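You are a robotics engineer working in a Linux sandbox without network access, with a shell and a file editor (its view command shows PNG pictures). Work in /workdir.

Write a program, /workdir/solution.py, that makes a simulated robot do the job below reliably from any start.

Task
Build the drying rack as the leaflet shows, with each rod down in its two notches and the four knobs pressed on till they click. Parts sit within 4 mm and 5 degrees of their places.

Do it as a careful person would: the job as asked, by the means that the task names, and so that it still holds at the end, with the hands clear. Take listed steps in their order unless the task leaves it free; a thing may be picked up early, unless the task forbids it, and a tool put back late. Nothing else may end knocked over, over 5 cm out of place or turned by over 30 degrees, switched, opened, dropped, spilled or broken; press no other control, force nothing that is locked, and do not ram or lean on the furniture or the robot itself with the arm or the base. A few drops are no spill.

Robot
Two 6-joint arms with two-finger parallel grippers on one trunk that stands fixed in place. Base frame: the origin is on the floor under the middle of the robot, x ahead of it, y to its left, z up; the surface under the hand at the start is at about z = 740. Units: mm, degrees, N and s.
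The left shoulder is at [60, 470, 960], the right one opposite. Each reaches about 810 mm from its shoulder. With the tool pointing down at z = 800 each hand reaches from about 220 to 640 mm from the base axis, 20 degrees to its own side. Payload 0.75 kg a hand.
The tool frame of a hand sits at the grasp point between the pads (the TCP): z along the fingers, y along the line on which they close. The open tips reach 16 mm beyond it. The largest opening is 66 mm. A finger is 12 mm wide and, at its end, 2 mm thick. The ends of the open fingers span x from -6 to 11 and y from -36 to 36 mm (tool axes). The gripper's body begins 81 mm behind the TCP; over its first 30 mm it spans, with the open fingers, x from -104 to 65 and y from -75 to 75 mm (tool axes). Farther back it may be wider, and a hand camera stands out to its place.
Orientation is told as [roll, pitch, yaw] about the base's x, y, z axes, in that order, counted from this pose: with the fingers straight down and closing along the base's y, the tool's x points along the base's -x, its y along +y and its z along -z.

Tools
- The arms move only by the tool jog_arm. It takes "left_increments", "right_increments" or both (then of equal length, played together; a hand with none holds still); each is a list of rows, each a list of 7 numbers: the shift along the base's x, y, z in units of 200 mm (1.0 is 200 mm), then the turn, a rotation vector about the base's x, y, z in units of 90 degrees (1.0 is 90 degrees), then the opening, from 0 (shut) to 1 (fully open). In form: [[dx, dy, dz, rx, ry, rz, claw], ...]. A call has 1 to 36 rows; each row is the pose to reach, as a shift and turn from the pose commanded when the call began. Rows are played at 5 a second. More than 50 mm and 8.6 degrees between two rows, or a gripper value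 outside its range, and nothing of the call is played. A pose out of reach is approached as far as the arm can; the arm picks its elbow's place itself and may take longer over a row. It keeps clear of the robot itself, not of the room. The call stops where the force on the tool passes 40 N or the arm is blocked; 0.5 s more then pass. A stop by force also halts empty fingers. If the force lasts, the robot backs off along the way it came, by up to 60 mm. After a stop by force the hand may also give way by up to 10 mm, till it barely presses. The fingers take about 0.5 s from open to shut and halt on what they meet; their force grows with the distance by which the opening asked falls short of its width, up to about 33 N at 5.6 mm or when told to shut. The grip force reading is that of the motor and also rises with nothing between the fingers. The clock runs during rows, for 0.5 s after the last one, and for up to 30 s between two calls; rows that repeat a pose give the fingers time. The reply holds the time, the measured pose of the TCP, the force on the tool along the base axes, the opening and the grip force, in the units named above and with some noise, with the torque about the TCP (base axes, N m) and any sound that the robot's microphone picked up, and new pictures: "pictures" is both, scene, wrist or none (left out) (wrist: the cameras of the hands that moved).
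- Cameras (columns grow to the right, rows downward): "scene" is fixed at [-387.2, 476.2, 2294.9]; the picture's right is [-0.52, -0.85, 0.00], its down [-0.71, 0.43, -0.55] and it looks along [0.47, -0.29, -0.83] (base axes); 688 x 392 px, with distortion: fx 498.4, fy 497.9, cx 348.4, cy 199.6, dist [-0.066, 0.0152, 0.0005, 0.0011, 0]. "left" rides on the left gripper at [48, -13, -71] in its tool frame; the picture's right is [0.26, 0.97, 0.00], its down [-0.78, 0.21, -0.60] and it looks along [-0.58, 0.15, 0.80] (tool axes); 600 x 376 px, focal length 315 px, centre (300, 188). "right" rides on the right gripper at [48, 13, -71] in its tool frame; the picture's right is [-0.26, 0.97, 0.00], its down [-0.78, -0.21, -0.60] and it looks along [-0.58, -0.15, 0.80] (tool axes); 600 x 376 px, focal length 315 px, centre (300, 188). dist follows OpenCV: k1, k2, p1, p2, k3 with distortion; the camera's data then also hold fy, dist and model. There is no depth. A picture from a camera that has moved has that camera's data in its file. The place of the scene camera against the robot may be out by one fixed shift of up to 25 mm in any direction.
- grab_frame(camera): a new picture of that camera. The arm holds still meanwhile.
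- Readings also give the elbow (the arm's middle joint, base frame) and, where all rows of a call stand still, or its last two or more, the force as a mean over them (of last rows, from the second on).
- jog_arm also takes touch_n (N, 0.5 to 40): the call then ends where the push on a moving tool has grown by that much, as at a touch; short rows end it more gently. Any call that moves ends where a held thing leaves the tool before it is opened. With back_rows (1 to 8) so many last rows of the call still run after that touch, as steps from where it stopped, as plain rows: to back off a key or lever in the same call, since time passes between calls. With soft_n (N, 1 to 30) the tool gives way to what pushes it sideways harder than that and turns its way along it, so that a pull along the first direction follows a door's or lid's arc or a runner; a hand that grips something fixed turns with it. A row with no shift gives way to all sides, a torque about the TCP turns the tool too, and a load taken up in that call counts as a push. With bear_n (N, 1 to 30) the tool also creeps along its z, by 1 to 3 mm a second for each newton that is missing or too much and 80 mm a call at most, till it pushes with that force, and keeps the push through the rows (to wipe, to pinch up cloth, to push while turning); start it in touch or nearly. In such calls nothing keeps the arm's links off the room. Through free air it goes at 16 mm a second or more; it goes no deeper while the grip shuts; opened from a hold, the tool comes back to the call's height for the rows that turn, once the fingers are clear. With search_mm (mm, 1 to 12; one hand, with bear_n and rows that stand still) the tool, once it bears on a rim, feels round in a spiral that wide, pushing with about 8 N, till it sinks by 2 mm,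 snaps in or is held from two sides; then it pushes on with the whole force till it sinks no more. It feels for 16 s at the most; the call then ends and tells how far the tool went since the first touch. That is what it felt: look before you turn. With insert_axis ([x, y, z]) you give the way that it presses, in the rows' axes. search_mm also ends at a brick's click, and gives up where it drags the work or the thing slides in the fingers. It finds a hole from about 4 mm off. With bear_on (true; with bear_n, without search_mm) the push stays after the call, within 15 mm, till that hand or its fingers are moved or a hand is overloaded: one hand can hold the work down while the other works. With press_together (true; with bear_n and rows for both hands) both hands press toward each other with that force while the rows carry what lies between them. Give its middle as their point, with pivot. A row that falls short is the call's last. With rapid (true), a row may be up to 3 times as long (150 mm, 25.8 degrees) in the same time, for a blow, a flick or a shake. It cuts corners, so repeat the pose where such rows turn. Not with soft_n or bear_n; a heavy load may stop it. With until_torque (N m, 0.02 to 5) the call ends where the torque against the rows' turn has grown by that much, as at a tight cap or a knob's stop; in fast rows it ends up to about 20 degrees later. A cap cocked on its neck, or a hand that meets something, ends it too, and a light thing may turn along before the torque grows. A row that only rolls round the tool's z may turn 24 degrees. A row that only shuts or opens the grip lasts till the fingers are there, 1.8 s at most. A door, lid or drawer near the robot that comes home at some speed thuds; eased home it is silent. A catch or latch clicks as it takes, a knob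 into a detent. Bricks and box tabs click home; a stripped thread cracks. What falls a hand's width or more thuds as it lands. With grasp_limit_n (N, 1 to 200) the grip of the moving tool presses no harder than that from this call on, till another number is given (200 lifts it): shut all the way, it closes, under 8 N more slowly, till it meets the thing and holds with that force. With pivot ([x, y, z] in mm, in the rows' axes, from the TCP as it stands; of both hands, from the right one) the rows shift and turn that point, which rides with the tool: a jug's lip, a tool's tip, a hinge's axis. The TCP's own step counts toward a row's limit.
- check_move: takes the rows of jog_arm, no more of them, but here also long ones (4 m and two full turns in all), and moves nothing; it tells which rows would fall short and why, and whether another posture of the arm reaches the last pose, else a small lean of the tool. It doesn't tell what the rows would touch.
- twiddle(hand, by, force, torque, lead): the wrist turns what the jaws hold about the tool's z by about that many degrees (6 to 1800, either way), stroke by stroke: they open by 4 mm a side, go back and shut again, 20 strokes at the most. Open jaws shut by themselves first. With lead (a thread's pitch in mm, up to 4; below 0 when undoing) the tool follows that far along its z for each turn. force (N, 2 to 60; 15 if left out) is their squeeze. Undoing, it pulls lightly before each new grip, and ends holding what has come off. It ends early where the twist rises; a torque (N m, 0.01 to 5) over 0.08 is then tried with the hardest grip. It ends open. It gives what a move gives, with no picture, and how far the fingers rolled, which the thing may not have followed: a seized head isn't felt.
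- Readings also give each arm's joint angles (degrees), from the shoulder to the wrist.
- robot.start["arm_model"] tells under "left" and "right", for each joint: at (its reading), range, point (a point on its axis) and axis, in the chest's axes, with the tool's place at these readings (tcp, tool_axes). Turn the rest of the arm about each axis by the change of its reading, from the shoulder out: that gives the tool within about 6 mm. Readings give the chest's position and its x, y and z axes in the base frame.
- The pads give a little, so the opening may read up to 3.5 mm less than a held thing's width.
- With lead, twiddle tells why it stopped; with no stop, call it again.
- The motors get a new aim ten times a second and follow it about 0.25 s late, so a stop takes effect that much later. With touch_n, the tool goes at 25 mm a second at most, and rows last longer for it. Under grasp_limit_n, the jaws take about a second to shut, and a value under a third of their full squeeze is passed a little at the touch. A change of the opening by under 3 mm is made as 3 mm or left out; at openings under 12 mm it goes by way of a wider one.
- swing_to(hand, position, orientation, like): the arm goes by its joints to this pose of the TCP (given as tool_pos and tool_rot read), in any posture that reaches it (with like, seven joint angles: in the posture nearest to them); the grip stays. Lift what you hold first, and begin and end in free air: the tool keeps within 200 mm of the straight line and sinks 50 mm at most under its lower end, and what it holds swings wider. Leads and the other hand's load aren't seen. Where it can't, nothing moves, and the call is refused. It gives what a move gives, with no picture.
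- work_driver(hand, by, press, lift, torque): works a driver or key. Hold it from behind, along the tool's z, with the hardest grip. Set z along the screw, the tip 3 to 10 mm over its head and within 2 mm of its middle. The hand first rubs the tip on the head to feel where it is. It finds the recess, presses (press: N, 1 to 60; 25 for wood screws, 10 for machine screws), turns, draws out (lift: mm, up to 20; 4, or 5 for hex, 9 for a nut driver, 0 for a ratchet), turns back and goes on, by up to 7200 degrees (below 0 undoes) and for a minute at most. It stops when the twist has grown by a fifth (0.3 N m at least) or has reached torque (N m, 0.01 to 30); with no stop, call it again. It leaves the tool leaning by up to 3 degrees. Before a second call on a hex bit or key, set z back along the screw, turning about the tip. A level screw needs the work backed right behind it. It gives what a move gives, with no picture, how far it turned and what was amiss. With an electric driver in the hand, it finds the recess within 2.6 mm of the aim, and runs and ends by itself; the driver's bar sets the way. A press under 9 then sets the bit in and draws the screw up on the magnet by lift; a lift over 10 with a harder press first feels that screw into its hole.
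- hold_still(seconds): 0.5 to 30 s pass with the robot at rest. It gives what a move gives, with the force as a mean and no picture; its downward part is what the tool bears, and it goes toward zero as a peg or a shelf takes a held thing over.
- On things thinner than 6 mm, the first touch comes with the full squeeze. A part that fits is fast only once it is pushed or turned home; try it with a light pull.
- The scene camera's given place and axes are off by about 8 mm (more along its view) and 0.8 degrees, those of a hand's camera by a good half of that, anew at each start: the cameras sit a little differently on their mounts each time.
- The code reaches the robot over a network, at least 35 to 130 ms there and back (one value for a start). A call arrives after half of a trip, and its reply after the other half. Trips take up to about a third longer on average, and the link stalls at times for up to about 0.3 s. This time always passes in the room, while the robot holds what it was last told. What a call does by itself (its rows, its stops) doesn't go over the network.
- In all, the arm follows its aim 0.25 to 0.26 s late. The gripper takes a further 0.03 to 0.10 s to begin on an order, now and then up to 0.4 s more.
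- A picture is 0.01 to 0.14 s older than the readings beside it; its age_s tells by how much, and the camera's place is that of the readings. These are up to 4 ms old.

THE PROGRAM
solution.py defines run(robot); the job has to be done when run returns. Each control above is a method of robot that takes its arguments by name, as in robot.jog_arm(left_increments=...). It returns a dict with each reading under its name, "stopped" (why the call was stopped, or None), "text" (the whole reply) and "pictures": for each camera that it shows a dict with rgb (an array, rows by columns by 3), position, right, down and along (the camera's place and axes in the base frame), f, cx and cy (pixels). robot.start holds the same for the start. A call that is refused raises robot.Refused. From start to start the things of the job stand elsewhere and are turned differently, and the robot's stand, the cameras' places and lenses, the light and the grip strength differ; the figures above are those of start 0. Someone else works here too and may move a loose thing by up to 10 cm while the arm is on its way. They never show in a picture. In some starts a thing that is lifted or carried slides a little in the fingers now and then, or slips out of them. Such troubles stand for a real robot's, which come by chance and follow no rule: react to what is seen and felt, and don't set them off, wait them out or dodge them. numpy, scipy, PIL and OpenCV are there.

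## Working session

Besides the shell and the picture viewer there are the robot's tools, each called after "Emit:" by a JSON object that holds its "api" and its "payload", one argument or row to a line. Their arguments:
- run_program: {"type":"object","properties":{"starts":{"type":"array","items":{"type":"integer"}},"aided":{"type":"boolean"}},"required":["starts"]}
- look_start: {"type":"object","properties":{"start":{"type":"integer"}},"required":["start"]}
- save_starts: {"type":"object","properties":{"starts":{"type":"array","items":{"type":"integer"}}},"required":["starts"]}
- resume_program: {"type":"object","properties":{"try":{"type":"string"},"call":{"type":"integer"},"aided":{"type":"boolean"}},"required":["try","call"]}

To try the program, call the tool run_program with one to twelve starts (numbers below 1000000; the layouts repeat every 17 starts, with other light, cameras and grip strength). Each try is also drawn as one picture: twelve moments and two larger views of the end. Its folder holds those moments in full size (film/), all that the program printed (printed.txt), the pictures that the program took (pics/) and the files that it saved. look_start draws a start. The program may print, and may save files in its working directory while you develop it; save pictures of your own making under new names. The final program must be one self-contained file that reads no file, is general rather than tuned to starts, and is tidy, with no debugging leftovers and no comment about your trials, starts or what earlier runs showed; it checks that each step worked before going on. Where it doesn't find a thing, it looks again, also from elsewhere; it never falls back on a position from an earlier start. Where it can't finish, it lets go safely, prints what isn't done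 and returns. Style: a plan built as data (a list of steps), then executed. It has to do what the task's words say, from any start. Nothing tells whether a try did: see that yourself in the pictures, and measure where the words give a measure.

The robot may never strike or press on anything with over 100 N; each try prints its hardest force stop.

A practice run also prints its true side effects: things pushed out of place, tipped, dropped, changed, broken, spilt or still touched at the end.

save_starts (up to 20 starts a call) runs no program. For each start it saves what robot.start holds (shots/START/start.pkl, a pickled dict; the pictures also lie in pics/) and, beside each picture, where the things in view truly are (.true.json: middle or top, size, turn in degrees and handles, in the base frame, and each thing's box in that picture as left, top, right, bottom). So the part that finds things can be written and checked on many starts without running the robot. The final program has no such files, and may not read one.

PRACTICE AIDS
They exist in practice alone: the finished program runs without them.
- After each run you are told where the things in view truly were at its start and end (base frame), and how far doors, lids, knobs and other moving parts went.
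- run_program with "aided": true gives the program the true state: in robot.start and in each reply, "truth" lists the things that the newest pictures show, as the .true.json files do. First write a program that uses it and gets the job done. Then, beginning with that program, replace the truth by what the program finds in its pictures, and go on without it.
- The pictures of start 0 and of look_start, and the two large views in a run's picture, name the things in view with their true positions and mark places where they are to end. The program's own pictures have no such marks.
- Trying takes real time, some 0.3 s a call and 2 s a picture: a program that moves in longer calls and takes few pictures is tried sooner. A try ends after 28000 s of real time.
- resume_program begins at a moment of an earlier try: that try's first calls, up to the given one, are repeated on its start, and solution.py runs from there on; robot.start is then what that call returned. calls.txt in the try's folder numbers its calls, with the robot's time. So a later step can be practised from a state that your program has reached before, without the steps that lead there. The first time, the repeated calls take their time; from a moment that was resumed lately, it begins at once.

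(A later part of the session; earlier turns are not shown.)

```bash
cd /workdir; cat src/s5.py src/s6.py
```

```text
from s4 import *


# ---------------------------------------------------------------- choosing grips, views and routes

Grips = namedtuple("Grips", "tool cost")
Choice = namedtuple("Choice", "cost tool joints")
Meeting = namedtuple("Meeting", "cost giver_joints choice")
BACK_OFF, RISE, GRIP_ROOM = 45.0, 40.0, 14.0
HANDOVER_COST = 9.0
SPINS = pose(rotation=turns(np.outer(np.arange(0, 360, 15), Z)))
MEETING_FRAMES = pose(np.array([[(x, 0, z)] for x in (290, 390) for z in (930, 990, 1050, 1110)]),
                      Rotation.random(500, random_state=0).as_matrix()).reshape(-1, 4, 4)
AIM_PIXEL = np.array([290.0, 105.0])


def grips(shape, offsets, tilts, best_tilt=0.0):
    """Tool frames, in a part's frame, whose tips stay just clear of what it lies on."""
    tools, costs = [], []
    rolls = [pose()] if shape.round else [turned(X * roll) @ turned(Y * -90) for roll in (0, 90, 180, 270)]
    for roll, offset, tilt, flip in itertools.product(rolls, offsets, tilts, (1, -1)):
        sin, cos = np.sin(np.radians(tilt)), np.cos(np.radians(tilt))
        bite = 5.0 if shape is KNOB else (min(shape.radius - 1.6, 7.5) - 5 * abs(sin)) / cos
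        y, z = flip * Y, -cos * X - sin * Z
        pad = pose(Z * offset, np.column_stack([np.cross(y, z), y, z]))
        tools.append(roll @ pad @ pose((-3.4, 0, bite - TIP)))
        costs.append((offset / 45) ** 2 + ((tilt - best_tilt) / 45) ** 2)
    return Grips(np.array(tools), np.array(costs))


GRIPS = {POST: grips(POST, (-35, -15, 5, 25, 45), range(-45, 46, 15)),
         RAIL: grips(RAIL, (-48, -16, 0, 16, 48), range(-45, 46, 15)),
         ROD: grips(ROD, (-70, -45, -20, 0, 20, 45, 70), range(-45, 46, 15)),
         KNOB: grips(KNOB, (0,), range(-90, 91, 15), best_tilt=70)}


def open_gap(shape):
    return 2 * shape.radius + GRIP_ROOM


def spun(shape, frame):
    """The frames that a part may have and still lie just like this."""
    return along(frame[:3, 2], origin(frame)) @ SPINS if shape.round else frame[None]


def lowest(shape, frame):
    """About the height of a part's lowest point."""
    rise = abs(frame[2, :3] @ shape.axis)
    return origin(frame)[2] - rise * shape.length / 2 - np.sqrt(1 - min(rise, 1) ** 2) * shape.radius


def cheapest(costs, count):
    """The indices of so many of the lowest finite costs, the lowest first."""
    return np.argsort(costs)[:min(count, np.isfinite(costs).sum())]


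def backed(tools, distance):
    return tools @ pose(-Z * distance)


def all_grips(shape):
    """The grips at every spin about a round part's axis, as [spin, grip]."""
    return (SPINS if shape.round else pose()[None])[:, None] @ GRIPS[shape].tool


def passing_costs(shape, offer):
    """The cost of each of all_grips for a second hand, while the first holds by this one."""
    swept = np.vstack([gripper_balls(open_gap(shape))]
                      + [GRIPPER_BALLS - [0, 0, back, 0] for back in (BACK_OFF / 2, BACK_OFF)])
    centres, radii = swept[:, :3], swept[:, 3]
    tools = inverse(offer) @ all_grips(shape)
    second = centres @ tools[..., :3, :3].swapaxes(-1, -2) + origin(tools)[..., None, :]
    room = (cdist(second.reshape(-1, 3), centres) - radii).min(1).reshape(second.shape[:-1])
    room = (room - radii).min(-1)
    return np.where(room > 2, HANDOVER_COST + GRIPS[shape].cost + (np.maximum(14 - room, 0) / 6) ** 2, np.inf)


@functools.cache
def passing_table(shape):
    """The cost of passing a part from each grip to each other, at the best spin."""
    return np.array([passing_costs(shape, offer).min(0) for offer in GRIPS[shape].tool])


class Planner:
    """Finds postures and routes that keep an arm clear of everything known."""

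    def __init__(self, world):
        self.world = world
        self.lenses = {}
        self.random = np.random.RandomState(1)

    def obstacles(self, hand, other_arm=True, without=()):
        world = self.world
        bodies = [body for body in world.known() if body is not world.held(hand) and body not in without]
        return world.solids(bodies, [OTHER[hand]] if other_arm else [])

    def carried(self, hand):
        part, own = self.world.held(hand), gripper_balls(self.world.arms[hand].gap)
        return np.vstack([own, part_balls(part.shape, part.frame)]) if part else own

    def clearance(self, hand, joints, carried, scene, finger_floor=None, limit=30.0):
        """For each posture, the least distance from the arm and its load to anything."""
        centres, radii = arm_balls(hand, joints, carried)
        gaps = scene.distance(centres, radii + limit) - radii
        heights = centres[..., 2] - radii - TABLE - BOARD
        fingers, count = 2 * len(FINGER_BALLS), len(carried)
        if finger_floor is not None:
            heights[:, :fingers] = np.where(heights[:, :fingers] + TABLE + BOARD > finger_floor, limit, -1)
        pedestal = np.broadcast_to(SHOULDER[hand] - np.outer([20, 110], Z), (len(centres), 2, 3))
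        own = np.concatenate([centres[:, count:count + 4], centres[:, -5:], pedestal], axis=1)
        apart = np.linalg.norm(centres[:, fingers:count, None] - own[:, None], axis=-1)
        apart -= radii[fingers:count, None] + np.r_[45, 30, 30, 30, [35] * 5, 70, 100]
        return np.minimum(np.minimum(gaps, heights).min(1), apart.min((1, 2)))

    def rate(self, hand, tools, gap, scene, floor=None, rise=0.0, margin=1.5):
        """The cost and posture of each tool frame, to be reached from behind and from above."""
        stages = [tools, backed(tools, BACK_OFF / 3), backed(tools, BACK_OFF)]
        stages += [shifted(tools, Z * height) for height in (rise / 2, rise) if rise]
        stages = np.array([postures(hand, stage) for stage in stages])
        costs = awkwardness(stages).max(0)
        costs[~(np.abs(stages - stages[0]).max((0, 3)) < 40)] = np.inf
        joints = stages[:, costs.argmin(0), np.arange(len(tools))]
        cost = costs.min(0)
        for stage in joints:
            open_ = np.flatnonzero(np.isfinite(cost))
            if len(open_):
                room = self.clearance(hand, stage[open_], gripper_balls(gap), scene, floor, margin + 10) - margin
                cost[open_] += np.where(room > 0, (np.maximum(5.5 - room, 0) / 4) ** 2, np.inf)
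        return cost, joints[0]

    def best_for_each(self, hand, shape, frames, tools, scene, **limits):
        """For each of these grips, the best choice among the part's frames."""
        tools = frames[:, None] @ tools
        cost, joints = self.rate(hand, tools.reshape(-1, 4, 4), open_gap(shape), scene, **limits)
        cost, joints = cost.reshape(tools.shape[:2]), joints.reshape(tools.shape[:2] + (6,))
        best = cost.argmin(0), np.arange(tools.shape[1])
        return Choice(cost[best], tools[best], joints[best])

    def deliveries(self, hand, part, goals, tools, margin=1.5):
        """For each of these grips, the best way to leave the part at one of the goal frames."""
        scene = Scene(self.obstacles(hand, other_arm=False, without=[part]))
        return self.best_for_each(hand, part.shape, goals, tools, scene,
                                  floor=TABLE + margin - 3, rise=RISE + 8, margin=margin)

    def delivery(self, part, goals):
        """The best way to leave a part, held as it is, at one of the goal frames."""
        choices = self.deliveries(part.parent.hand, part, goals, inverse(part.frame)[None], margin=-1.5)
        return Choice(*(column[0] for column in choices))

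    def prospects(self, hand, part, goals):
        """For each hand and grip, what it costs to have this hand leave the part at a goal."""
        direct = self.deliveries(hand, part, goals, GRIPS[part.shape].tool).cost
        passed_once = (passing_table(part.shape) + direct).min(1)
        passed_twice = (passing_table(part.shape) + passed_once).min(1)
        return {hand: np.minimum(direct, passed_twice), OTHER[hand]: passed_once}, direct

    def pickups(self, hand, part):
        """For each grip, the best way to take the part from where it lies."""
        frame = self.world.frame(part)
        scene = Scene(self.obstacles(hand, other_arm=False))
        choices = self.best_for_each(hand, part.shape, spun(part.shape, frame), GRIPS[part.shape].tool, scene,
                                     floor=max(TABLE - 1, lowest(part.shape, frame) - 0.3), rise=RISE)
        return choices._replace(cost=choices.cost + GRIPS[part.shape].cost)

    def meeting(self, giver, part, offer, prospects, frames=MEETING_FRAMES, margin=28.0):
        """Where a hand that holds a part by this grip offers it, and how the other takes it."""
        taker, shape = OTHER[giver], part.shape
        scene = Scene(self.obstacles(giver, other_arm=False, without=[part]))
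        takes, take_costs = all_grips(shape).reshape(-1, 4, 4), (passing_costs(shape, offer) + prospects).ravel()
        chosen = cheapest(take_costs, 150)
        takes, take_costs = takes[chosen], take_costs[chosen]

        own = part_balls(shape, pose())
        centres = own[:, :3] @ frames[:, :3, :3].transpose(0, 2, 1) + origin(frames)[:, None]
        frames = frames[(scene.distance(centres, own[:, 3] + margin + 1) > own[:, 3] + margin).all(1)]
        if not len(frames) or not len(takes):
            return None
        offer_costs, offer_joints = self.rate(giver, frames @ offer, open_gap(shape), scene, margin=margin)
        offer_costs += (origin(frames)[:, 2] - TABLE) / 200
        chosen = cheapest(offer_costs, 250)
        if not len(chosen):
            return None
        tools = (frames[chosen, None] @ takes).reshape(-1, 4, 4)
        costs = (offer_costs[chosen, None] + take_costs).ravel()
        offer_joints = np.repeat(offer_joints[chosen], len(takes), axis=0)
        chosen = cheapest(costs + awkwardness(postures(taker, tools)).min(0), 400)
        if not len(chosen):
            return None
        tools, offer_joints = tools[chosen], offer_joints[chosen]
        reach_costs, joints = self.rate(taker, tools, open_gap(shape), scene, margin=margin)
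        costs = costs[chosen] + reach_costs
        gripper = gripper_balls(open_gap(shape))
        for best in cheapest(costs, 60):
            (first, radii), (second, _) = (arm_balls(hand, posture, gripper) for hand, posture in (
                (giver, offer_joints[best]), (taker, joints[best])))
            room = cdist(first[0], second[0]) - radii - radii[:, None]
            if min(room[len(gripper):].min(), room[:, len(gripper):].min()) > BACK_OFF + 10:
                return Meeting(costs[best], offer_joints[best], Choice(costs[best], tools[best], joints[best]))
        return None

    def viewpoint(self, hand, targets, distances, slopes, earlier=(), margin=25.0, keep_clear=()):
        """A posture from which the hand's camera sees most of these points from a new side."""
        world, lens = self.world, self.lenses[hand]
        centre, mount = np.mean(targets, axis=0), world.cameras[hand].frame
        scene = Scene(self.obstacles(hand) + list(keep_clear))
        blocking = Scene(self.obstacles(hand))
        aim = along(np.r_[(AIM_PIXEL - lens.centre) / lens.focal, 1], (0, 0, 0))
        rolled = SPINS[::2] @ inverse(aim)
        cameras, costs = [], []
        for azimuth, slope, distance in itertools.product(range(0, 360, 20), slopes, distances):
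            way = turn(Z * azimuth) @ turn(-Y * slope) @ X
            eye = centre + distance * way
            if norm(eye - SHOULDER[hand]) > 740:
                continue
            lengths = np.linalg.norm(targets - eye, axis=1)
            open_ = blocking.hit(eye, unit(targets - eye))[0] > lengths - 15
            frames = along(-way, eye) @ rolled
            local = (targets - eye) @ frames[:, :3, :3]
            pixels = local[..., :2] / np.maximum(local[..., 2:], 1) * lens.focal + lens.centre
            seen = (lens.shows(pixels) & open_).mean(1)
            stale = sum(max(0, 1 - angle(way, origin(camera) - centre) / 60) for camera, _ in earlier)
            cameras.append(frames)
            costs.append(np.where(seen > 0.25, 12 * (1 - seen) + 8 * stale + distance / 70, np.inf))
        if not cameras:
            return None
        joints = postures(hand, np.concatenate(cameras) @ inverse(mount)).reshape(-1, 6)
        cost = np.tile(np.concatenate(costs), 2) + 0.6 * awkwardness(joints)
        cost += np.nan_to_num(np.abs(joints - world.arms[hand].joints).max(1)) / 120
        for _, posture in earlier:
            cost += np.nan_to_num(np.maximum(1 - np.linalg.norm(joints - posture, axis=1) / 90, 0))
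        order = cheapest(cost, 1200)
        for batch in np.array_split(order, len(order) // 100 + 1) if len(order) else ():
            free = self.clearance(hand, joints[batch], gripper_balls(FULL_GAP), scene, limit=margin + 1) > margin
            if free.any():
                return joints[batch[free.argmax()]]
        return None

    def route(self, hand, goal, margin=16.0):
        """Postures between which the arm can go straight by its joints; None if there are none."""
        start, carried = self.world.arms[hand].posture(), self.carried(hand)
        scene = Scene(self.obstacles(hand))
        ends = np.array([start, goal])
        end_points = origin(tool_at(hand, ends))
        end_room = self.clearance(hand, ends, carried, scene, limit=margin + 1)
        if end_room[1] < -2:
            return None

        def free(joints):
            away = np.linalg.norm(origin(tool_at(hand, joints))[:, None] - end_points, axis=-1)
            needed = np.minimum((end_room - 1.5 + 0.12 * away).min(1), margin)
            return self.clearance(hand, joints, carried, scene, limit=margin + 1) > needed

        def between(a, b):
            return np.linspace(a, b, int(np.abs((b - a) * [1, 1, 0.8, 0.4, 0.5, 0.3]).max() / 1.2) + 3)

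        if free(between(start, goal)).all():
            return [goal]
        nodes = [start, goal]
        for end in ends:
            tool = tool_at(hand, end)
            ways = [shifted(tool, Z * height) for height in (50, 110, 190)]
            ways += [backed(tool, distance) for distance in (50, 110)]
            both = postures(hand, np.array(ways)).reshape(-1, 6)
            nodes += list(both[np.abs(both - end).max(1) < 60])
            nodes += [end + [0, -lift, 0, 0, 0, 0] for lift in (12, 25, 40)]
            nodes += list(end + self.random.randn(8, 6) * [8, 8, 10, 12, 12, 15] - [0, 10, 0, 0, 0, 0])
        middles = start + self.random.rand(50, 1) * (goal - start)
        nodes = np.vstack([nodes, middles + self.random.randn(50, 6) * [14, 14, 16, 20, 20, 25] - [0, 22, 0, 0, 0, 0]])
        usable = free(nodes) & ((nodes > JOINT_RANGE[0]) & (nodes < JOINT_RANGE[1])).all(1) & (nodes[:, 2] > 27)
        usable[:2] = True
        nodes = nodes[usable]
        lengths = np.linalg.norm((nodes[:, None] - nodes) * [1, 1, 1, 0.5, 0.5, 0.4], axis=-1)
        lengths, proven = 6 + lengths + lengths ** 2 / 150, set()
        for _ in range(250):
            costs, before = dijkstra(lengths, indices=0, return_predecessors=True)
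            if costs[1] > 1e5:
                break
            chain = [1]
            while chain[0] != 0:
                chain.insert(0, before[chain[0]])
            for a, b in zip(chain, chain[1:]):
                if (a, b) not in proven and not free(between(nodes[a], nodes[b])).all():
                    lengths[a, b] = lengths[b, a] = 1e6
                    break
                proven.add((a, b))
            else:
                return list(nodes[chain[1:]])
        return None
from s5 import *


# ---------------------------------------------------------------- driving the robot

# A joint comes to rest off its aim: by its give under load, and by a dead band of friction.
GIVE = np.array([0.16, 0.16, 0.14, 0.6, 0.3, 0.6])
BAND, BAND_PER_LOAD = np.array([0.11, 0.15, 0.12, 0.15, 0.2, 0.15]), np.array([0, 0.09, 0.09, 0, 0, 0])
SCATTER = 0.13
JOINT_SETS = np.array(list(itertools.product((0.0, 1.0), repeat=6)))
REST = np.array([0.0, -28.0, 112.0, 0.0, 78.0, 0.0])


class Driver:
    """Moves the arms to true poses, making up for their errors, and takes the pictures."""

    def __init__(self, robot, world, planner):
        self.robot, self.world, self.planner = robot, world, planner
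        self.aim = dict.fromkeys(HANDS)
        self.claw = dict.fromkeys(HANDS, 1.0)
        self.push = dict.fromkeys(HANDS, 0.0)
        self.clicks = 0
        self.take_in(robot.start)

    def call(self, control, **arguments):
        try:
            reply = getattr(self.robot, control)(**arguments)
        except self.robot.Refused as refusal:
            raise Mishap(f"{control} was refused: {refusal}") from None
        self.clicks += "click" in reply.get("text", "")
        if "time_s" in reply:
            self.take_in(reply)
        return reply

    def take_in(self, reply):
        """Reads the joints, and refines them by the tool's pose, which is told more finely."""
        for hand, arm in self.world.arms.items():
            joints = np.array(reply[f"{hand}_joint angles"])[READ_JOINTS] * self.signs(hand)
            rotation = Rotation.from_euler("xyz", reply[f"{hand}_tool_rot"], degrees=True).as_matrix()
            miss = step_to(tool_at(hand, joints), pose(reply[f"{hand}_tool_pos"], rotation @ TOOL_DOWN))
            rates = jacobian(hand, joints)
            joints += np.linalg.solve(rates.T @ rates + 0.5 * np.eye(6), rates.T @ miss)
            self.world.read(arm, joints, reply[f"{hand}_finger_gap"], self.push[hand])

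    @staticmethod
    def signs(hand):
        return np.array([-SIDE[hand], 1, 1, -SIDE[hand], 1, -SIDE[hand]])

    def tool(self, hand):
        return self.world.frame(self.world.arms[hand])

    def look(self, name):
        """Takes a picture and learns from it; gives it and how well each body matched."""
        picture = self.world.develop(name, self.call("grab_frame", camera=name)["pictures"][name])
        matches = self.world.see(name, picture)
        if name in HANDS and self.world.arms[name].gap > FULL_GAP - 3:
            self.planner.lenses[name] = picture
        return picture, matches

    def check(self, hand, reply):
        if reply["stopped"]:
            self.aim[hand], self.push[hand] = None, 0.0
            self.take_in(reply)
            raise Mishap(f"the {hand} arm was stopped: {reply['stopped']}")

    def swing(self, hand, joints):
        """Sends the arm to these readings; after that its aim is known."""
        aim = joints - GIVE * gravity(hand, joints)
        tool = tool_at(hand, aim)
        angles = Rotation.from_matrix(tool[:3, :3] @ TOOL_DOWN).as_euler("xyz", degrees=True)
        reply = self.call("swing_to", hand=hand, position=origin(tool).tolist(), orientation=angles.tolist(),
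                          like=np.insert(aim * self.signs(hand), 2, 0).tolist())
        self.aim[hand] = aim
        self.check(hand, reply)

    def present_aim(self, hand):
        return self.world.arms[hand].joints if self.aim[hand] is None else self.aim[hand]

    def play(self, hand, aims):
        """Sends these aims of the joints as rows, with more between them where needed."""
        rows = [self.present_aim(hand)]
        for aim in aims:
            step = step_to(tool_at(hand, rows[-1]), tool_at(hand, aim))
            count = int(max(norm(step[:3]) / 44, norm(step[3:]) / 7.8)) + 1
            rows += list(np.linspace(rows[-1], aim, count + 1)[1:])
        for first in range(0, len(rows) - 1, 36):
            batch = np.array(rows[first:first + 37])
            start, *tools = tool_at(hand, batch)
            steps = [step_to(start, tool) / [200, 200, 200, 90, 90, 90] for tool in tools]
            reply = self.call("jog_arm", pictures="none",
                              **{f"{hand}_increments": [[*step.tolist(), self.claw[hand]] for step in steps]})
            self.check(hand, reply)
            if np.abs(self.world.arms[hand].joints - batch[-1]).max() > 4 + self.push[hand] / 3:
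                self.aim[hand] = None
                return
        if self.aim[hand] is not None:
            self.aim[hand] = rows[-1]

    def follow(self, hand, path, push=0.0):
        """Takes the joints through these true postures, pushing down this hard at the end."""
        arm = self.world.arms[hand]
        pushes = np.linspace(self.push[hand], push, len(path) + 1)[1:]
        readings = np.array([arm.joints] + [arm.reading_for(*state) for state in zip(path, pushes)])
        idle = (np.ptp(readings, axis=0) < [0.025, 0.025, 0.03, 0.06, 0.06, 0.12]) & (push == self.push[hand] == 0)
        slack = self.present_aim(hand) - arm.joints + GIVE * arm.load
        aims = []
        for before, joints, force in zip(readings, readings[1:], pushes):
            torque = load(hand, joints, force)
            band = BAND + BAND_PER_LOAD * np.abs(torque)
            moving = (np.abs(joints - before) > 0.004) & ~idle
            slack = np.where(moving, np.sign(joints - before) * band, np.clip(slack, -band - 0.3, band + 0.3))
            aims.append(joints - GIVE * torque + slack)
        self.push[hand] = push
        self.play(hand, aims + aims[-1:] * 2)

    def travel(self, hand, goal, margin=16.0):
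        """Goes to a true posture by a free route; tells whether there was one."""
        arm = self.world.arms[hand]
        for _ in range(4):
            if self.aim[hand] is None and abs(arm.joints[4]) > 5:
                self.swing(hand, arm.joints)
            route = self.planner.route(hand, goal, margin)
            if route is None:
                return False
            path, last = [], arm.posture()
            for posture in route:
                tools = tool_at(hand, np.linspace(last, posture, 9))
                steps = np.array([step_to(a, b) for a, b in zip(tools, tools[1:])])
                count = max(np.linalg.norm(steps[:, :3], axis=1).sum() / 36, np.abs(posture - last).max() / 9,
                            np.linalg.norm(steps[:, 3:], axis=1).sum() / 7)
                path += list(np.linspace(last, posture, int(count) + 2)[1:])
                last = posture
            self.follow(hand, path)
            if self.aim[hand] is not None:
                return True
        raise Mishap(f"the {hand} arm does not get where it is sent")

    def slide(self, hand, goal, pace=10.0, push=0.0):
        """Takes the tool straight to this frame, by this many mm a row."""
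        arm = self.world.arms[hand]
        start = tool_at(hand, arm.posture())
        step = step_to(self.tool(hand), goal)
        count = int(max(norm(step[:3]) / pace, norm(step[3:]) / 3, abs(push - self.push[hand]) / 3)) + 1
        path = [arm.posture()]
        for share in np.arange(1, count + 1) / count:
            path.append(nearest_posture(hand, nudge(start, share * step), path[-1]))
        if np.abs(np.diff(path, axis=0)).max() > 25:
            raise Mishap(f"the {hand} wrist would have to flip over")
        self.follow(hand, path[1:], push)

    def settle(self, hand, goal, points, across, upright):
        """Corrects the tool till these points of it are this near to where the goal frame has them.

        Each joint that moves comes to rest a little off, so it moves as few as will do."""
        arm = self.world.arms[hand]
        for _ in range(6):
            tool = self.tool(hand)
            miss, step = place(goal, points) - place(tool, points), step_to(tool, goal)
            if (np.linalg.norm(miss[:, :2], axis=1).max() < across and np.abs(miss[:, 2]).max() < upright
                    and norm(step[3:]) < 1.5):
                return
            weights = np.vstack([np.diag([1, 1, across / upright]) @ lever(tool[:3, :3] @ point)[:3]
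                                 for point in points] + [np.eye(6)[3:] * across])
            rates = weights @ jacobian(hand, arm.posture()) * JOINT_SETS[1:, None]
            moves = np.linalg.pinv(rates) @ weights @ step
            left = np.einsum("nij,nj->ni", rates, moves) - weights @ step
            best = ((left ** 2).sum(1) + SCATTER ** 2 * (rates ** 2).sum((1, 2))).argmin()
            self.follow(hand, [arm.posture() + np.clip(moves[best], -3, 3)])

    def set_gap(self, hand, gap):
        """Opens the fingers to this gap, or shuts them hard with 0."""
        if abs(gap / FULL_GAP - self.claw[hand]) > 0.01:
            self.claw[hand] = float(gap / FULL_GAP)
            self.play(hand, [self.present_aim(hand)] * 3)
```

```bash
cd /workdir; cat src/s7.py src/s8.py
```

```text
from s6 import *


# ---------------------------------------------------------------- looking round

class Scout:
    """Decides where the hands look, to find things or to measure them."""

    def __init__(self, world, planner, driver):
        self.world, self.planner, self.driver = world, planner, driver

    def rest(self, hand):
        if np.abs(self.world.arms[hand].posture() - REST).max() > 8:
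            return self.driver.travel(hand, REST) or self.driver.travel(hand, REST, 6.0)
        return True

    def rest_both(self, first="left"):
        if not all([self.rest(hand) for hand in (first, OTHER[first])]) and not all(map(self.rest, HANDS)):
            raise Mishap("an arm has no free way back")

    def reach(self, hand, posture, margin=16.0):
        """Goes to a posture, after moving the other arm aside if that is in the way."""
        if not self.driver.travel(hand, posture, margin):
            if self.world.held(OTHER[hand]) is None:
                self.rest(OTHER[hand])
            if not self.driver.travel(hand, posture, margin / 2):
                raise Mishap(f"the {hand} arm has no free way")

    def check_base(self):
        """Makes sure, by the scene camera, that the base stands where it did."""
        picture, matches = self.driver.look("scene")
        if matches.get(self.world.base, 1) < 0.5:
            self.world.find_base(picture)
            raise Mishap("the base is not where it was")

    def look(self, hand):
        picture, matches = self.driver.look(hand)
        if matches.get(self.world.base, 1) < 0.4:
            self.check_base()
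        return picture, matches

    def views(self, hand, targets, distances, slopes, count, margin=25.0, keep_clear=()):
        """Looks at these points from up to so many sides, and yields each look."""
        earlier = []
        self.driver.set_gap(hand, FULL_GAP)
        for _ in range(count + 2):
            posture = self.planner.viewpoint(hand, np.array(targets), distances, slopes, earlier,
                                             margin, keep_clear)
            if posture is None or count == 0:
                return
            earlier.append((tool_at(hand, posture) @ self.world.cameras[hand].frame, posture))
            if self.driver.travel(hand, posture, min(margin, 40.0) - 8):
                count -= 1
                yield self.look(hand)

    def nearer_hand(self, point):
        return min(HANDS, key=lambda hand: norm(point - SHOULDER[hand]))

    def get_bearings(self):
        """Finds the base and the leaflet, and measures both arms' errors against the base."""
        world, driver = self.world, self.driver
        for waist in (0, 35, -35):
            for hand in HANDS:
                driver.swing(hand, REST + [SIDE[hand] * waist, 0, 0, 0, 0, 0])
                driver.look(hand)
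            picture = driver.look("scene")[0]
            if world.base.frame is None and world.find_base(picture):
                picture = driver.look("scene")[0]
            if world.leaflet.frame is None:
                world.find_leaflet(picture)
            if world.base.frame is not None and world.leaflet.frame is not None:
                break
        if world.base.frame is None:
            raise Mishap("the rack's base is not to be seen")
        for hand in HANDS:
            matched = 0
            for distances, margin, count in (((330, 400), 70.0, 2), ((230, 300, 380), 45.0, 6)):
                corners = [place(world.base.frame, at + Z * BASE.TOP) for at in BASE.SOCKETS.values()]
                targets = corners + list((corners + origin(world.base.frame) + Z * BASE.TOP) / 2)
                for _, matches in self.views(hand, targets, distances, (35, 50, 65, 80), count, margin):
                    matched += matches.get(world.base, 0) > 0.7
            self.rest(hand)
            if matched < 3:
                raise Mishap(f"the {hand} camera does not make out the base")
        self.check_base()

    def lost(self):
        return [shape for shape in PARTS
                if any(part.shape is shape and part.frame is None for part in self.world.parts)]

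    def survey(self, slopes=(65, 85), first="left"):
        """Looks over the whole table for the lost parts."""
        for hand in (first, OTHER[first]):
            if self.world.held(hand) or not self.lost():
                continue
            self.rest(OTHER[hand])
            pictures = []
            for x, y in ((310, 100), (490, 100), (660, 100), (680, 290), (500, 290), (310, 290),
                         (310, 480), (490, 480), (660, 480)):
                targets = [(x + dx, SIDE[hand] * y + dy, TABLE + 20) for dx in (-95, 0, 95) for dy in (-95, 0, 95)]
                pictures += [picture for picture, _ in self.views(hand, targets, (290, 350), slopes, 1, 40.0)]
            low, high = WORK_AREA.copy()
            (low if hand == "left" else high)[1] = -70 * SIDE[hand]
            self.world.find_parts(self.lost(), pictures, low, high)
            self.rest(hand)

    def look_for_lost(self, radius=130.0):
        """Looks for each newly lost part round its last place, and then everywhere."""
        for part in self.world.parts:
            if part.frame is None and part.last_seen is not None:
                centre = np.r_[part.last_seen[:2], TABLE + 20]
                hand = self.nearer_hand(centre)
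                hand = OTHER[hand] if self.world.held(hand) else hand
                targets = [centre] + [centre + 0.8 * radius * heading(a) for a in range(0, 360, 45)]
                pictures = [picture for picture, _ in self.views(hand, targets, (260, 330), (55, 70, 85), 3, 35.0)]
                part.last_seen = None
                if not self.world.find_parts([part.shape], pictures, centre - radius - 130, centre + radius + 130):
                    self.survey(first=hand)
                self.rest(hand)

    def study_knob(self, knob):
        """Looks at a knob from close by, to tell which way up it is."""
        world, centre = self.world, origin(knob.frame)
        world.put(knob, knob.frame, spread(2, 8))
        targets = [centre + 14 * heading(a) + 5 * Z for a in (0, 120, 240)]
        pictures = [picture for picture, _ in self.views(
            self.nearer_hand(centre), targets, (135, 170, 220), (35, 50, 65), 2)]
        if pictures:
            support, _, frame = world.try_part(KNOB, origin(knob.frame), 0, pictures, knob)
            if support < 0.55:
                world.forget(knob)
                raise Mishap("a knob is not where it was")
            world.put(knob, frame, spread(1, 3))
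from s7 import *


# ---------------------------------------------------------------- handling the parts

Fitting = namedtuple("Fitting", "depth push")
FITTINGS = {POST: Fitting(22.0, 24.0), RAIL: Fitting(30.0, 18.0), KNOB: Fitting(10.0, 36.0), ROD: Fitting(9.0, 3.0)}
HOVER = 16.0
PAD = np.array([3.4, 0.0, 10.0])


def alike(shape, frame):
    """All the frames in which a part fills the same seat."""
    frames = spun(shape, frame)
    if shape in (RAIL, ROD):
        frames = np.concatenate([frames, frames @ turned((Z if shape is RAIL else Y) * 180)])
    return frames


def aligned(shape, frame, seat):
    """The frame that fills the seat and is turned least from the part's present one."""
    if not shape.round:
        return min(alike(shape, seat), key=lambda goal: norm(step_to(frame, goal)[3:]))
    axis = seat[:3, 2] * (np.sign(seat[:3, 2] @ frame[:3, 2]) if shape is ROD else 1)
    return pose(origin(seat), turn(turn_between(frame[:3, 2], axis)) @ frame[:3, :3])


class Handler:
    """Picks parts up, passes them between the hands and lets them down."""

    def __init__(self, world, planner, driver, scout):
        self.world, self.planner, self.driver, self.scout = world, planner, driver, scout
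        self.studied = set()

    def in_hand(self):
        return next(filter(None, map(self.world.held, HANDS)), None)

    def lose(self, part, how):
        self.world.forget(part)
        self.studied.discard(part)
        raise Mishap(f"the {part.shape.name} {how}")

    def take(self, hand, part, choice):
        """Grips a part, from the table or from the other hand, and checks that it is held."""
        world, driver, arm = self.world, self.driver, self.world.arms[hand]
        giver = part.parent.hand if isinstance(part.parent, Arm) else None
        grip = inverse(world.frame(part)) @ choice.tool
        driver.set_gap(hand, open_gap(part.shape))
        self.scout.reach(hand, nearest_posture(hand, backed(choice.tool, BACK_OFF), choice.joints))
        world.loosen(part, spread(0.5, 0.4))
        for distance in (14.0, 0.0):
            if self.scout.look(hand)[1].get(part, 1.0) < 0.45:
                if giver:
                    raise Mishap(f"the {part.shape.name} has shifted in the fingers")
                self.lose(part, "is not where it was")
            driver.slide(hand, backed(world.frame(part) @ grip, distance), 10.0 if distance else 4.0)
            driver.settle(hand, backed(world.frame(part) @ grip, distance), [PAD], *(
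                (2.5, 4.0) if distance else (1.4, 1.4)))
        driver.set_gap(hand, 0)
        if abs(arm.gap - 2 * part.shape.radius + 1.5) > 3.5:
            driver.set_gap(hand, open_gap(part.shape))
            if giver:
                raise Mishap(f"the {part.shape.name} is not between the fingers")
            self.lose(part, "is not between the fingers")
        world.attach(part, arm)
        world.loosen(part, spread((0.7, 1.5, 0.7), (2, 1.5, 2)))
        self.centre_between_pads(part)
        self.studied.discard(part)
        if giver:
            driver.set_gap(giver, open_gap(part.shape))
            driver.slide(giver, backed(driver.tool(giver), BACK_OFF))
        else:
            driver.slide(hand, shifted(driver.tool(hand), Z * RISE))
        self.check_grip(hand)

    def centre_between_pads(self, part):
        axis = part.frame[:3, :3] @ part.shape.axis
        held_at = origin(part.frame) + axis * (axis @ (PAD - origin(part.frame)))
        square = swung(part.frame, turn_between(axis, axis * [1, 0, 1]), held_at)
        arm = lever(origin(part.frame) - held_at)
        self.world.assume(part, shifted(square, -Y * held_at[1]), arm @ spread((30, 0.4, 30), (1, 30, 1)) @ arm.T)

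    def feel_grip(self, hand):
        part = self.world.held(hand)
        if part and self.world.arms[hand].gap < 2 * part.shape.radius - 5:
            self.lose(part, "has slipped out")

    def check_grip(self, hand):
        """Makes sure that the part is still in the hand, and measures how it sits there."""
        world, part = self.world, self.world.held(hand)
        self.feel_grip(hand)
        world.loosen(part, spread((1.0, 0.05, 1.0), (0.1, 1.5, 0.1)))
        if self.scout.look(hand)[1].get(part, 1.0) < 0.5:
            world.loosen(part, spread((8, 0.3, 8), (1, 20, 1)))
            if self.scout.look(hand)[1].get(part, 1.0) < 0.5:
                raise Mishap(f"the {part.shape.name} has shifted in the fingers")

    def available(self, shape):
        """The loose parts of a shape, looked for if there are none; those on the rack first."""
        world = self.world
        for slopes in ((65, 85), (45, 60)):
            if not world.loose(shape):
                self.scout.survey(slopes)
        if not world.loose(shape):
            raise Mishap(f"no {shape.name} is to be found")
        astray = [part for part in world.loose(shape) if origin(part.frame)[2] > TABLE + 45]
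        return astray or world.loose(shape)

    def pick_up(self, parts, hand, prospects, direct):
        """Takes the part, by the hand and grip, that promises the easiest way to its place."""
        options = []
        for part, picker in itertools.product(parts, HANDS):
            choices = self.planner.pickups(picker, part)
            costs = choices.cost + prospects[picker] + norm(origin(part.frame) - SHOULDER[picker]) / 1000
            options += [(costs[grip], grip, part, picker, choices) for grip in cheapest(costs, 4)]
        for cost, grip, part, picker, choices in sorted(options, key=lambda option: option[0])[:12]:
            if part.shape is KNOB and part not in self.studied:
                self.scout.study_knob(part)
                self.studied.add(part)
                return
            if picker == hand and direct[grip] == prospects[hand][grip] or self.planner.meeting(
                    picker, part, GRIPS[part.shape].tool[grip], prospects[OTHER[picker]]):
                self.scout.rest(OTHER[picker])
                self.take(picker, part, Choice(cost, choices.tool[grip], choices.joints[grip]))
                return
        raise Mishap(f"no hand can get hold of a {parts[0].shape.name}")

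    def hand_over(self, part, prospects):
        """Passes a held part to the other hand, in the air."""
        giver = part.parent.hand
        taker = OTHER[giver]
        meeting = self.planner.meeting(giver, part, inverse(part.frame), prospects[taker])
        if meeting is None:
            self.set_down(part)
            raise Mishap(f"the {part.shape.name} cannot be passed on from this grip")
        self.scout.reach(giver, meeting.giver_joints)
        self.check_grip(giver)
        if part.shape is not KNOB:
            self.watch(part, place(self.world.frame(part), np.outer([-0.5, 0, 0.5], part.shape.axis)
                                   * part.shape.length), 1)
        meeting = self.planner.meeting(giver, part, inverse(part.frame), prospects[taker],
                                       self.world.frame(part)[None], margin=15.0)
        if meeting:
            self.take(taker, part, meeting.choice)
            self.scout.rest(giver)

    def fetch(self, shape, hand, goals):
        """Gets a part into the hand, gripped so that it can be left at one of the goal frames."""
        for _ in range(10):
            part = self.in_hand()
            if part is None:
                parts = self.available(shape)
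                self.pick_up(parts, hand, *self.planner.prospects(hand, parts[0], goals))
            elif part.shape is not shape:
                self.set_down(part)
            elif part.parent.hand == hand and np.isfinite(self.planner.delivery(part, goals).cost):
                return part
            else:
                self.hand_over(part, self.planner.prospects(hand, part, goals)[0])
        raise Mishap(f"no {shape.name} could be brought to the {hand} hand")

    def carry(self, part, goals, height):
        """Brings a held part to this height over the best of the goal frames; gives that one."""
        hand, choice = part.parent.hand, self.planner.delivery(part, goals)
        if not np.isfinite(choice.cost):
            raise Mishap(f"the {part.shape.name} cannot be left there with this grip")
        goal = choice.tool @ part.frame
        self.scout.reach(hand, nearest_posture(hand, shifted(choice.tool, Z * (height + 4)), choice.joints))
        self.check_grip(hand)
        return goal

    def watch(self, part, targets, count, drop=0.0):
        """Has the free hand measure the held part and what lies round these points."""
        hand, keep_clear = part.parent.hand, []
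        lowered = shifted(self.driver.tool(hand), -Z * drop)
        for tool in (lowered, backed(lowered, BACK_OFF)) if drop else ():
            posture = nearest_posture(hand, tool, self.world.arms[hand].posture())
            centres, radii = arm_balls(hand, posture, self.planner.carried(hand))
            keep_clear.append((hand, balls(centres[0], radii), pose()))
        supports = [matches.get(part, 0) for _, matches in self.scout.views(
            OTHER[hand], targets, (150, 200, 260, 330), (20, 32, 45, 60), count, 25.0, keep_clear)]
        if max(supports, default=0) < 0.55:
            self.world.loosen(part, spread((8, 0.3, 8), (1, 5, 1)))
            raise Mishap(f"the other hand does not make out the {part.shape.name}")

    def lower(self, part, seat, fitting):
        """Lets a held part down into its seat in short steps; gives the height that is left."""
        world, driver, hand = self.world, self.driver, part.parent.hand
        push, clicks, guided = 0.0, driver.clicks, False
        for _ in range(20):
            frame = world.frame(part)
            height = origin(frame)[2] - origin(seat)[2]
            if not guided and height < fitting.depth - 4:
                guided, seat = True, shifted(seat, (origin(frame) - origin(seat)) * [1, 1, 0])
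            step = np.clip(height + 0.5, 0.5, 2.0 if push else 9.0 if guided else 5.0)
            goal = shifted(aligned(part.shape, frame, seat), Z * (height - step))
            driver.slide(hand, goal @ inverse(part.frame), 2.5, push)
            self.feel_grip(hand)
            left = origin(world.frame(part))[2] - origin(seat)[2]
            if driver.clicks > clicks:
                break
            if height - left < 0.3 * step or left < 0.5:
                home = left < 1.5 and part.shape is not KNOB
                if push >= (min(fitting.push, 6) if home or left > fitting.depth - 2 else fitting.push):
                    break
                push = min(push + 6, fitting.push)
        driver.slide(hand, driver.tool(hand))
        return origin(world.frame(part))[2] - origin(seat)[2]

    def let_go(self, part, parent=None):
        world, driver, hand = self.world, self.driver, part.parent.hand
        driver.set_gap(hand, open_gap(part.shape))
        world.shake(world.arms[hand], 0.5, 1.5)
        world.attach(part, parent)
        world.loosen(part, spread(1.2, 2))
        world.loosen(world.base, world.play(world.base) / 16 * (parent is not None))
        driver.slide(hand, backed(driver.tool(hand), BACK_OFF), 8.0)

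    def set_down(self, part):
        """Lays a held part on a free spot of the table."""
        world, hand, shape = self.world, part.parent.hand, part.shape
        scene = Scene(self.planner.obstacles(hand, other_arm=False))
        goals = []
        for x, y, yaw, rest in itertools.product(range(320, 560, 70), range(200, 530, 40), (0, 90, 180, 270),
                                                 shape.rests[:2 if shape is KNOB else 4]):
            frame = pose((x, SIDE[hand] * y, TABLE + shape.radius), turn(Z * yaw) @ rest)
            own = part_balls(shape, frame)
            if (scene.distance(own[:, :3], 50) > 45).all():
                goals.append(spun(shape, shifted(frame, Z * BOARD))[::2])
        if not goals:
            raise Mishap("there is no free place on the table")
        goal = self.carry(part, np.concatenate(goals), HOVER)
        self.lower(part, shifted(goal, -Z * (BOARD + 1)), Fitting(0.0, 3.0))
        self.let_go(part)
        self.scout.look(hand)

    def get_clear(self, hand):
        """Frees a hand after a mishap: it opens if it is empty, and draws back from what is near."""
        world, driver, planner = self.world, self.driver, self.planner
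        arm, part = world.arms[hand], world.held(hand)
        if driver.aim[hand] is None and abs(arm.joints[4]) > 5:
            driver.swing(hand, arm.joints)
        if not part and driver.claw[hand] == 0:
            driver.set_gap(hand, min(arm.gap + GRIP_ROOM, FULL_GAP))
        tool, scene = driver.tool(hand), Scene(planner.obstacles(hand))
        ways = np.array([tool, shifted(tool, Z * RISE) if part else backed(tool, BACK_OFF)])
        joints = [nearest_posture(hand, way, arm.posture()) for way in ways]
        here, there = planner.clearance(hand, joints, planner.carried(hand), scene)
        if here < 15 and there > here - 1:
            driver.slide(hand, ways[1], 5.0)
```

```bash
cd /workdir; cat src/s9.py dev/hooks.py dev/build.py
```

```text
from s8 import *


# ---------------------------------------------------------------- the plan

Step = namedtuple("Step", "action shape spot hand", defaults=(None, None, None))
CORNERS = ((1, -1), (-1, -1), (1, 1), (-1, 1))
HAND_AT = {1: "left", -1: "right"}
TRIES_PER_STEP = 7

PLAN = ([Step("get bearings"), Step("find the parts")]
        + [Step("fit", POST, corner, HAND_AT[corner[1]]) for corner in CORNERS]
        + [Step("fit", RAIL, side, HAND_AT[side]) for side in (-1, 1)]
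        + [Step("fit", KNOB, corner, HAND_AT[corner[1]]) for corner in CORNERS]
        + [Step("fit", ROD, notch, "right") for notch in RAIL.NOTCHES[::-1]]
        + [Step("inspect the rack")])


def describe(step):
    return f"fit the {step.shape.name} at {step.spot}" if step.shape else step.action


class Builder:
    """Carries out the steps of the plan and checks each."""

    def __init__(self, robot):
        self.world = World()
        self.planner = Planner(self.world)
        self.driver = Driver(robot, self.world, self.planner)
        self.scout = Scout(self.world, self.planner, self.driver)
        self.handler = Handler(self.world, self.planner, self.driver, self.scout)
        self.finished, self.fitted = set(), {}
        self.unsettled = False

    def left_to_do(self):
        return [step for step in PLAN if step not in self.finished]

    def carry_out(self, step):
        if self.unsettled:
            self.recover()
        self.unsettled = True
        if step.action == "fit":
            self.fit(step)
        else:
            {"get bearings": self.scout.get_bearings, "find the parts": self.scout.survey,
             "inspect the rack": self.inspect}[step.action]()
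        self.finished.add(step)
        self.unsettled = False

    def recover(self):
        """Gets both arms clear after a mishap, and finds out how things stand."""
        if self.world.base.frame is None:
            return
        for hand in HANDS:
            self.handler.feel_grip(hand)
        for hand in sorted(HANDS, key=lambda hand: self.world.held(hand) is not None):
            self.handler.get_clear(hand)
        self.scout.rest_both()
        self.scout.check_base()
        for hand in filter(self.world.held, HANDS):
            self.handler.check_grip(hand)
        self.scout.look_for_lost()

    def seat(self, step):
        """The frame of a part in its place, and the points where it goes in."""
        base = self.world.base.frame

        def fitted(shape, spot):
            return self.world.frame(self.fitted[shape, spot])

        if step.shape is POST:
            socket = BASE.SOCKETS[step.spot]
            return base @ pose(socket + Z * (BASE.TOP + POST.length / 2)), place(base, [socket + Z * BASE.RIM])
        if step.shape is KNOB:
            tips = place(fitted(POST, step.spot), [Z * POST.length / 2])
            return pose(tips[0] + Z * 0.4, base[:3, :3]), tips
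        if step.shape is RAIL:
            tips = np.array([place(fitted(POST, (end, step.spot)), Z * POST.length / 2) for end in (-1, 1)])
            return pose(tips.mean(0) - Z * 20, turn(Z * bearing(tips[1] - tips[0]))), tips
        rails = [fitted(RAIL, side) for side in (-1, 1)]
        notches = np.array([place(rail, (step.spot * np.sign(rail[:3, 0] @ base[:3, 0]), 0, 4.8)) for rail in rails])
        return along(notches[1] - notches[0], notches.mean(0)), notches + 5 * Z

    def misfit(self, step, part):
        """How far a part's ends are from their places."""
        frame = self.world.frame(part)
        ends = np.outer([-0.5, 0.5], part.shape.axis) * part.shape.length
        goal = aligned(part.shape, frame, self.seat(step)[0])
        return np.linalg.norm(place(frame, ends) - place(goal, ends), axis=1).max()

    def line_up(self, step, part):
        """Brings a held part just over its seat, watched by the other hand."""
        world, driver, depth = self.world, self.driver, FITTINGS[step.shape].depth

        def aim(height):
            seat, mouths = self.seat(step)
            tool = aligned(step.shape, world.frame(part), seat) @ inverse(part.frame)
            return shifted(tool, Z * (depth + height)), place(inverse(tool), mouths - Z * depth)

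        targets = [mouth + Z * height for mouth in self.seat(step)[1] for height in (2, HOVER + 2, HOVER + 14)]
        self.handler.watch(part, targets, 2, depth + HOVER)
        driver.slide(step.hand, aim(9)[0], 4.0)
        driver.slide(step.hand, aim(4)[0], 2.0)
        for _ in range(3):
            self.scout.look(OTHER[step.hand])
            goal, points = aim(3)
            miss = place(goal, points) - place(driver.tool(step.hand), points)
            if np.linalg.norm(miss[:, :2], axis=1).max() < 0.9:
                break
            driver.settle(step.hand, goal, points, 0.7, 2.0)

    def fit(self, step):
        """Fetches a part, fits it into its seat and checks that it sits there."""
        world, driver, handler, hand = self.world, self.driver, self.handler, step.hand
        fitting = FITTINGS[step.shape]
        self.scout.check_base()
        part = handler.fetch(step.shape, hand, alike(step.shape, self.seat(step)[0]))
        self.scout.check_base()
        handler.carry(part, alike(step.shape, self.seat(step)[0]), fitting.depth + HOVER)
        for _ in range(3):
            self.line_up(step, part)
            left = handler.lower(part, self.seat(step)[0], fitting)
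            if left < 2.5:
                break
            driver.slide(hand, shifted(driver.tool(hand), Z * (fitting.depth + HOVER - left)), 4.0)
            world.loosen(world.base, world.play(world.base) / 16)
            handler.check_grip(hand)
        else:
            raise Mishap(f"the {step.shape.name} does not go in")
        handler.let_go(part, world.base)
        support = max(self.scout.look(name)[1].get(part, 0) for name in (OTHER[hand], hand))
        if support < 0.5:
            handler.lose(part, "is not in its seat")
        if self.misfit(step, part) > 3.5:
            world.attach(part, None)
            raise Mishap(f"the {step.shape.name} does not sit right")
        self.fitted[step.shape, step.spot] = part
        self.finished.add(step)
        self.scout.rest_both(OTHER[hand])

    def inspect(self):
        """Measures the whole rack afresh, and has any part fitted again that is out of place."""
        world = self.world
        for part in self.fitted.values():
            world.loosen(part, spread(0.7, 0.5))
        for hand in HANDS:
            targets = place(world.base.frame, [(x, y * SIDE[hand], 200) for x in (-90, 0, 90) for y in (0, 130)])
            list(self.scout.views(hand, targets, (230, 300), (20, 35, 50), 3, 40.0))
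            self.scout.rest(hand)

    def give_up(self):
        """Lays down what a hand still holds, and gets the hands clear."""
        for _ in range(3):
            try:
                self.recover()
                if self.handler.in_hand():
                    self.handler.set_down(self.handler.in_hand())
                    self.scout.rest_both()
                return
            except Mishap as mishap:
                print("While letting go:", mishap)


def run(robot):
    builder, tries = Builder(robot), Counter()
    while builder.left_to_do() and tries[builder.left_to_do()[0]] < TRIES_PER_STEP:
        step = builder.left_to_do()[0]
        tries[step] += 1
        try:
            builder.carry_out(step)
        except Mishap as mishap:
            print(f"Trying again to {describe(step)}: {mishap}")
    if builder.left_to_do():
        builder.give_up()
        print("Not done:", "; ".join(map(describe, builder.left_to_do())))
    else:
        print("The rack is built.")
# ======== practice hooks
import sys,time,pickle,os,faulthandler,traceback,io,types,collections
sys.path.insert(0,'/workdir/dev')
import dbg
CONFIG={'last':None,'resume':None,'limit':3000}
_S=types.SimpleNamespace(**{k:v for k,v in globals().items()})
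_m=types.ModuleType('sol'); sys.modules['sol']=_m
for _k,_v in list(globals().items()):
    if isinstance(_v,type) and _v.__module__==__name__: _v.__module__='sol'; setattr(_m,_k,_v)
_G={'n':0,'t0':time.time(),'log':None,'sim':0,'ring':collections.deque(maxlen=10),'truth':{},'robot':0.}
_SH={s.name:s for s in (BASE,LEAFLET,POST,RAIL,KNOB,ROD)}
def L(*a):
    if _G['log'] is None: _G['log']=open('dev.txt','w')
    print(f"[{_G['n']} {time.time()-_G['t0']:.0f}s]",*a,file=_G['log'],flush=True)
class _P(pickle.Pickler):
    def persistent_id(s,o):
        if any(o is v for v in _SH.values()): return o.name
        if o is _G.get('rob'): return 'robot'
class _U(pickle.Unpickler):
    def persistent_load(s,p): return _G.get('rob') if p=='robot' else _SH[p]
def _dumps(o): b=io.BytesIO(); _P(b).dump(o); return b.getvalue()
def _load(f): return _U(open(f,'rb')).load()
def _f(v): return np.array2string(np.asarray(v,float),precision=1,suppress_small=True,max_line_width=200)
def _wrap(cls,name,before=None,after=None):
    f=getattr(cls,name)
    def g(s,*a,**k):
        c=before(s,*a,**k) if before else None; t=time.time(); r=f(s,*a,**k)
        if after: after(s,r,time.time()-t,*a,**k)
        return r
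    setattr(cls,name,g)
def _call(s,r,dt,control,**k):
    _G['n']+=1; _G['robot']+=dt
    if time.time()-_G['t0']>CONFIG['limit']-60: raise SystemError('time limit')
    for t in r.get('truth',[]) or []: pass
    if r.get('truth'): _G['truth']=r['truth']
    if control=='grab_frame': _G['ring'].append((_G['n'],k['camera'],_dumps(s.world),r['pictures'][k['camera']])); return
    _G['sim']=r['time_s']; _G['last']=r; h=k.get('hand') or ('left' if 'left_increments' in k else 'right')
    extra=[l for l in r['text'].split('\n') if not l.startswith(('left_','right_','chest','time_s','stops so far'))]
    L(f"  {control[:3]} {h[0]} {len(k.get(h+'_increments',[]))}r",_f(origin(s.tool(h))),'F',_f(r[h+'_contact_force']),'gap',r[h+'_finger_gap'],f'push {s.push[h]:.0f}' if s.push[h] else '',*extra)
_wrap(Driver,'call',None,_call)
def _play0(s,h,aims): _G['j0']=(s.world.arms[h].joints.copy(),None if s.aim[h] is None else s.aim[h].copy(),_G['sim'])
def _play1(s,r,dt,h,aims):
    with open('joints.pkl','ab') as f: pickle.dump((_G['n'],h,_G['j0'],np.array(aims),s.world.arms[h].joints.copy(),s.push[h],bool(s.world.held(h)),_G['sim'],dt,_G['last'][h+'_contact_force']),f)
_wrap(Driver,'play',_play0,_play1)
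def _look(s,r,dt,name):
    pic,m=r; w=s.world; txt=' '.join(f'{b.shape.name[:3]}{w.bodies.index(b)-7}:{v:.2f}' for b,v in m.items())
    L(f'  look {name}',txt)
    for h in HANDS:
        p=w.held(h)
        if p in m: L('    held',_f(origin(p.frame)),_f(p.frame[:3,:3]@p.shape.axis*57.3),'sd vs base',_f(np.sqrt(w.uncertainty(p,w.base).diagonal())))
    os.makedirs('ov',exist_ok=True); cv2.imwrite(f"ov/{_G['n']:04d}.jpg",dbg.overlay(_S,w,pic,f"{_G['n']} {name[0]} {txt}"),[1,88])
_wrap(Driver,'look',None,_look)
_wrap(Driver,'travel',None,lambda s,r,dt,h,g,*a: L(f' travel {h} {r}',_f(g),'err',_f(s.world.arms[h].posture()-g),f'{dt:.1f}s'))
_wrap(Driver,'settle',None,lambda s,r,dt,h,g,pts,*a: L(f' settle {h} miss',_f((place(g,pts)-place(s.tool(h),pts)).ravel()),_f(step_to(s.tool(h),g)[3:])))
_wrap(World,'find_parts',None,lambda s,r,dt,*a: L(f' found {dt:.1f}s',*[f"\n     {p.shape.name}{s.bodies.index(p)-7} {_f(origin(p.frame))} {_f(p.frame[:3,2]*10)}" for p in r]))
_wrap(World,'forget',lambda s,p: L(' FORGET',p.shape.name,s.bodies.index(p)-7))
_wrap(Handler,'take',lambda s,h,p,c: L(f'TAKE {h} {p.shape.name}{s.world.bodies.index(p)-7} cost {c.cost:.1f} q',_f(c.joints),'part',_f(origin(s.world.frame(p))),_f(s.world.frame(p)[:3,2]*10)))
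_wrap(Handler,'lower',lambda s,p,seat,f: L('LOWER',_f(step_to(aligned(p.shape,s.world.frame(p),seat),s.world.frame(p))),'seat',_f(origin(seat))),lambda s,r,dt,p,seat,f: L(f'LOWERED left {r:.1f}',_f(step_to(aligned(p.shape,s.world.frame(p),seat),s.world.frame(p)))))
_wrap(Builder,'misfit',None,lambda s,r,dt,st,p: L(f'MISFIT {p.shape.name} {r:.1f}'))
_wrap(Planner,'meeting',None,lambda s,r,dt,*a,**k: L(f' meeting {dt:.1f}s',*((f'{r.cost:.1f}',_f(r.giver_joints),_f(r.choice.joints),_f(origin(r.choice.tool))) if r else [None])))
_wrap(Scout,'study_knob',None,lambda s,r,dt,k: L('STUDIED',_f(origin(k.frame)),_f(k.frame[:3,2]*10)))
def _init(s,*a):
    Exception.__init__(s,*a); L('MISHAP',*a); print(_G['n'],end=' ')
    pickle.dump(list(_G['ring']),open(f"ring{_G['n']}.pkl",'wb'))
Mishap.__init__=_init
def _save(b):
    lens={h:(p.rgb,p.tones,p.classes,p.hiding,p.scene) for h,p in b.planner.lenses.items()}
    for p in b.planner.lenses.values(): p.rgb=p.tones=p.classes=p.hiding=p.scene=None
    open(f"state{_G['n']}.pkl",'wb').write(_dumps(b))
    for h,p in b.planner.lenses.items(): p.rgb,p.tones,p.classes,p.hiding,p.scene=lens[h]
def _report(b):
    w=b.world
    for (sh,spot),p in list(b.fitted.items())[-1:]:
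        f=inverse(w.base.frame)@w.frame(p); L('   fitted',sh.name,spot,_f(origin(f)),_f(f[:3,:3]@sh.axis*57.3))
def _step(s,st):
    _G['b']=s; _save(s); L('STEP',PLAN.index(st),describe(st),'base',s.world.base.frame is not None and _f(origin(s.world.base.frame)),f"sim {_G['sim']:.0f} robot {_G['robot']:.0f}s")
    if CONFIG['last'] is not None and PLAN.index(st)>CONFIG['last']: raise SystemError('last step')
_wrap(Builder,'carry_out',_step,lambda s,r,dt,st:_report(s))
_run=run
def run(robot):
    global Builder
    faulthandler.dump_traceback_later(CONFIG['limit'],exit=True,file=open('watchdog.txt','w')); _G['rob']=robot; _G['t0']=time.time()
    try:
        if CONFIG['resume']:
            b=_load(CONFIG['resume']); _G['n']=int(CONFIG['resume'].split('state')[-1][:-4]); b.driver.take_in(robot.start); Builder=lambda robot: b
        _run(robot)
    except Exception:
        L(traceback.format_exc()); print(traceback.format_exc()[-300:])
    print('calls',_G['n'],'real',round(time.time()-_G['t0']),'robot',round(_G['robot']),'sim',_G['sim'])
    faulthandler.cancel_dump_traceback_later()
# python3 build.py [final] : concatenates src/s*.py (+ dev hooks) into solution.py
import sys,re,glob
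out=''
for f in sorted(glob.glob('/workdir/src/s[0-9].py')):
    out+=re.sub(r'^from s\d import \*\n','',open(f).read(),flags=re.M)
if 'final' not in sys.argv: out+='\n\n'+open('/workdir/dev/hooks.py').read()+'\nCONFIG.update('+(sys.argv[1] if len(sys.argv)>1 else '{}')+')\n'
open('/workdir/solution.py','w').write(out); compile(out,'s','exec'); print(len(out.split('\n')),'lines')
```

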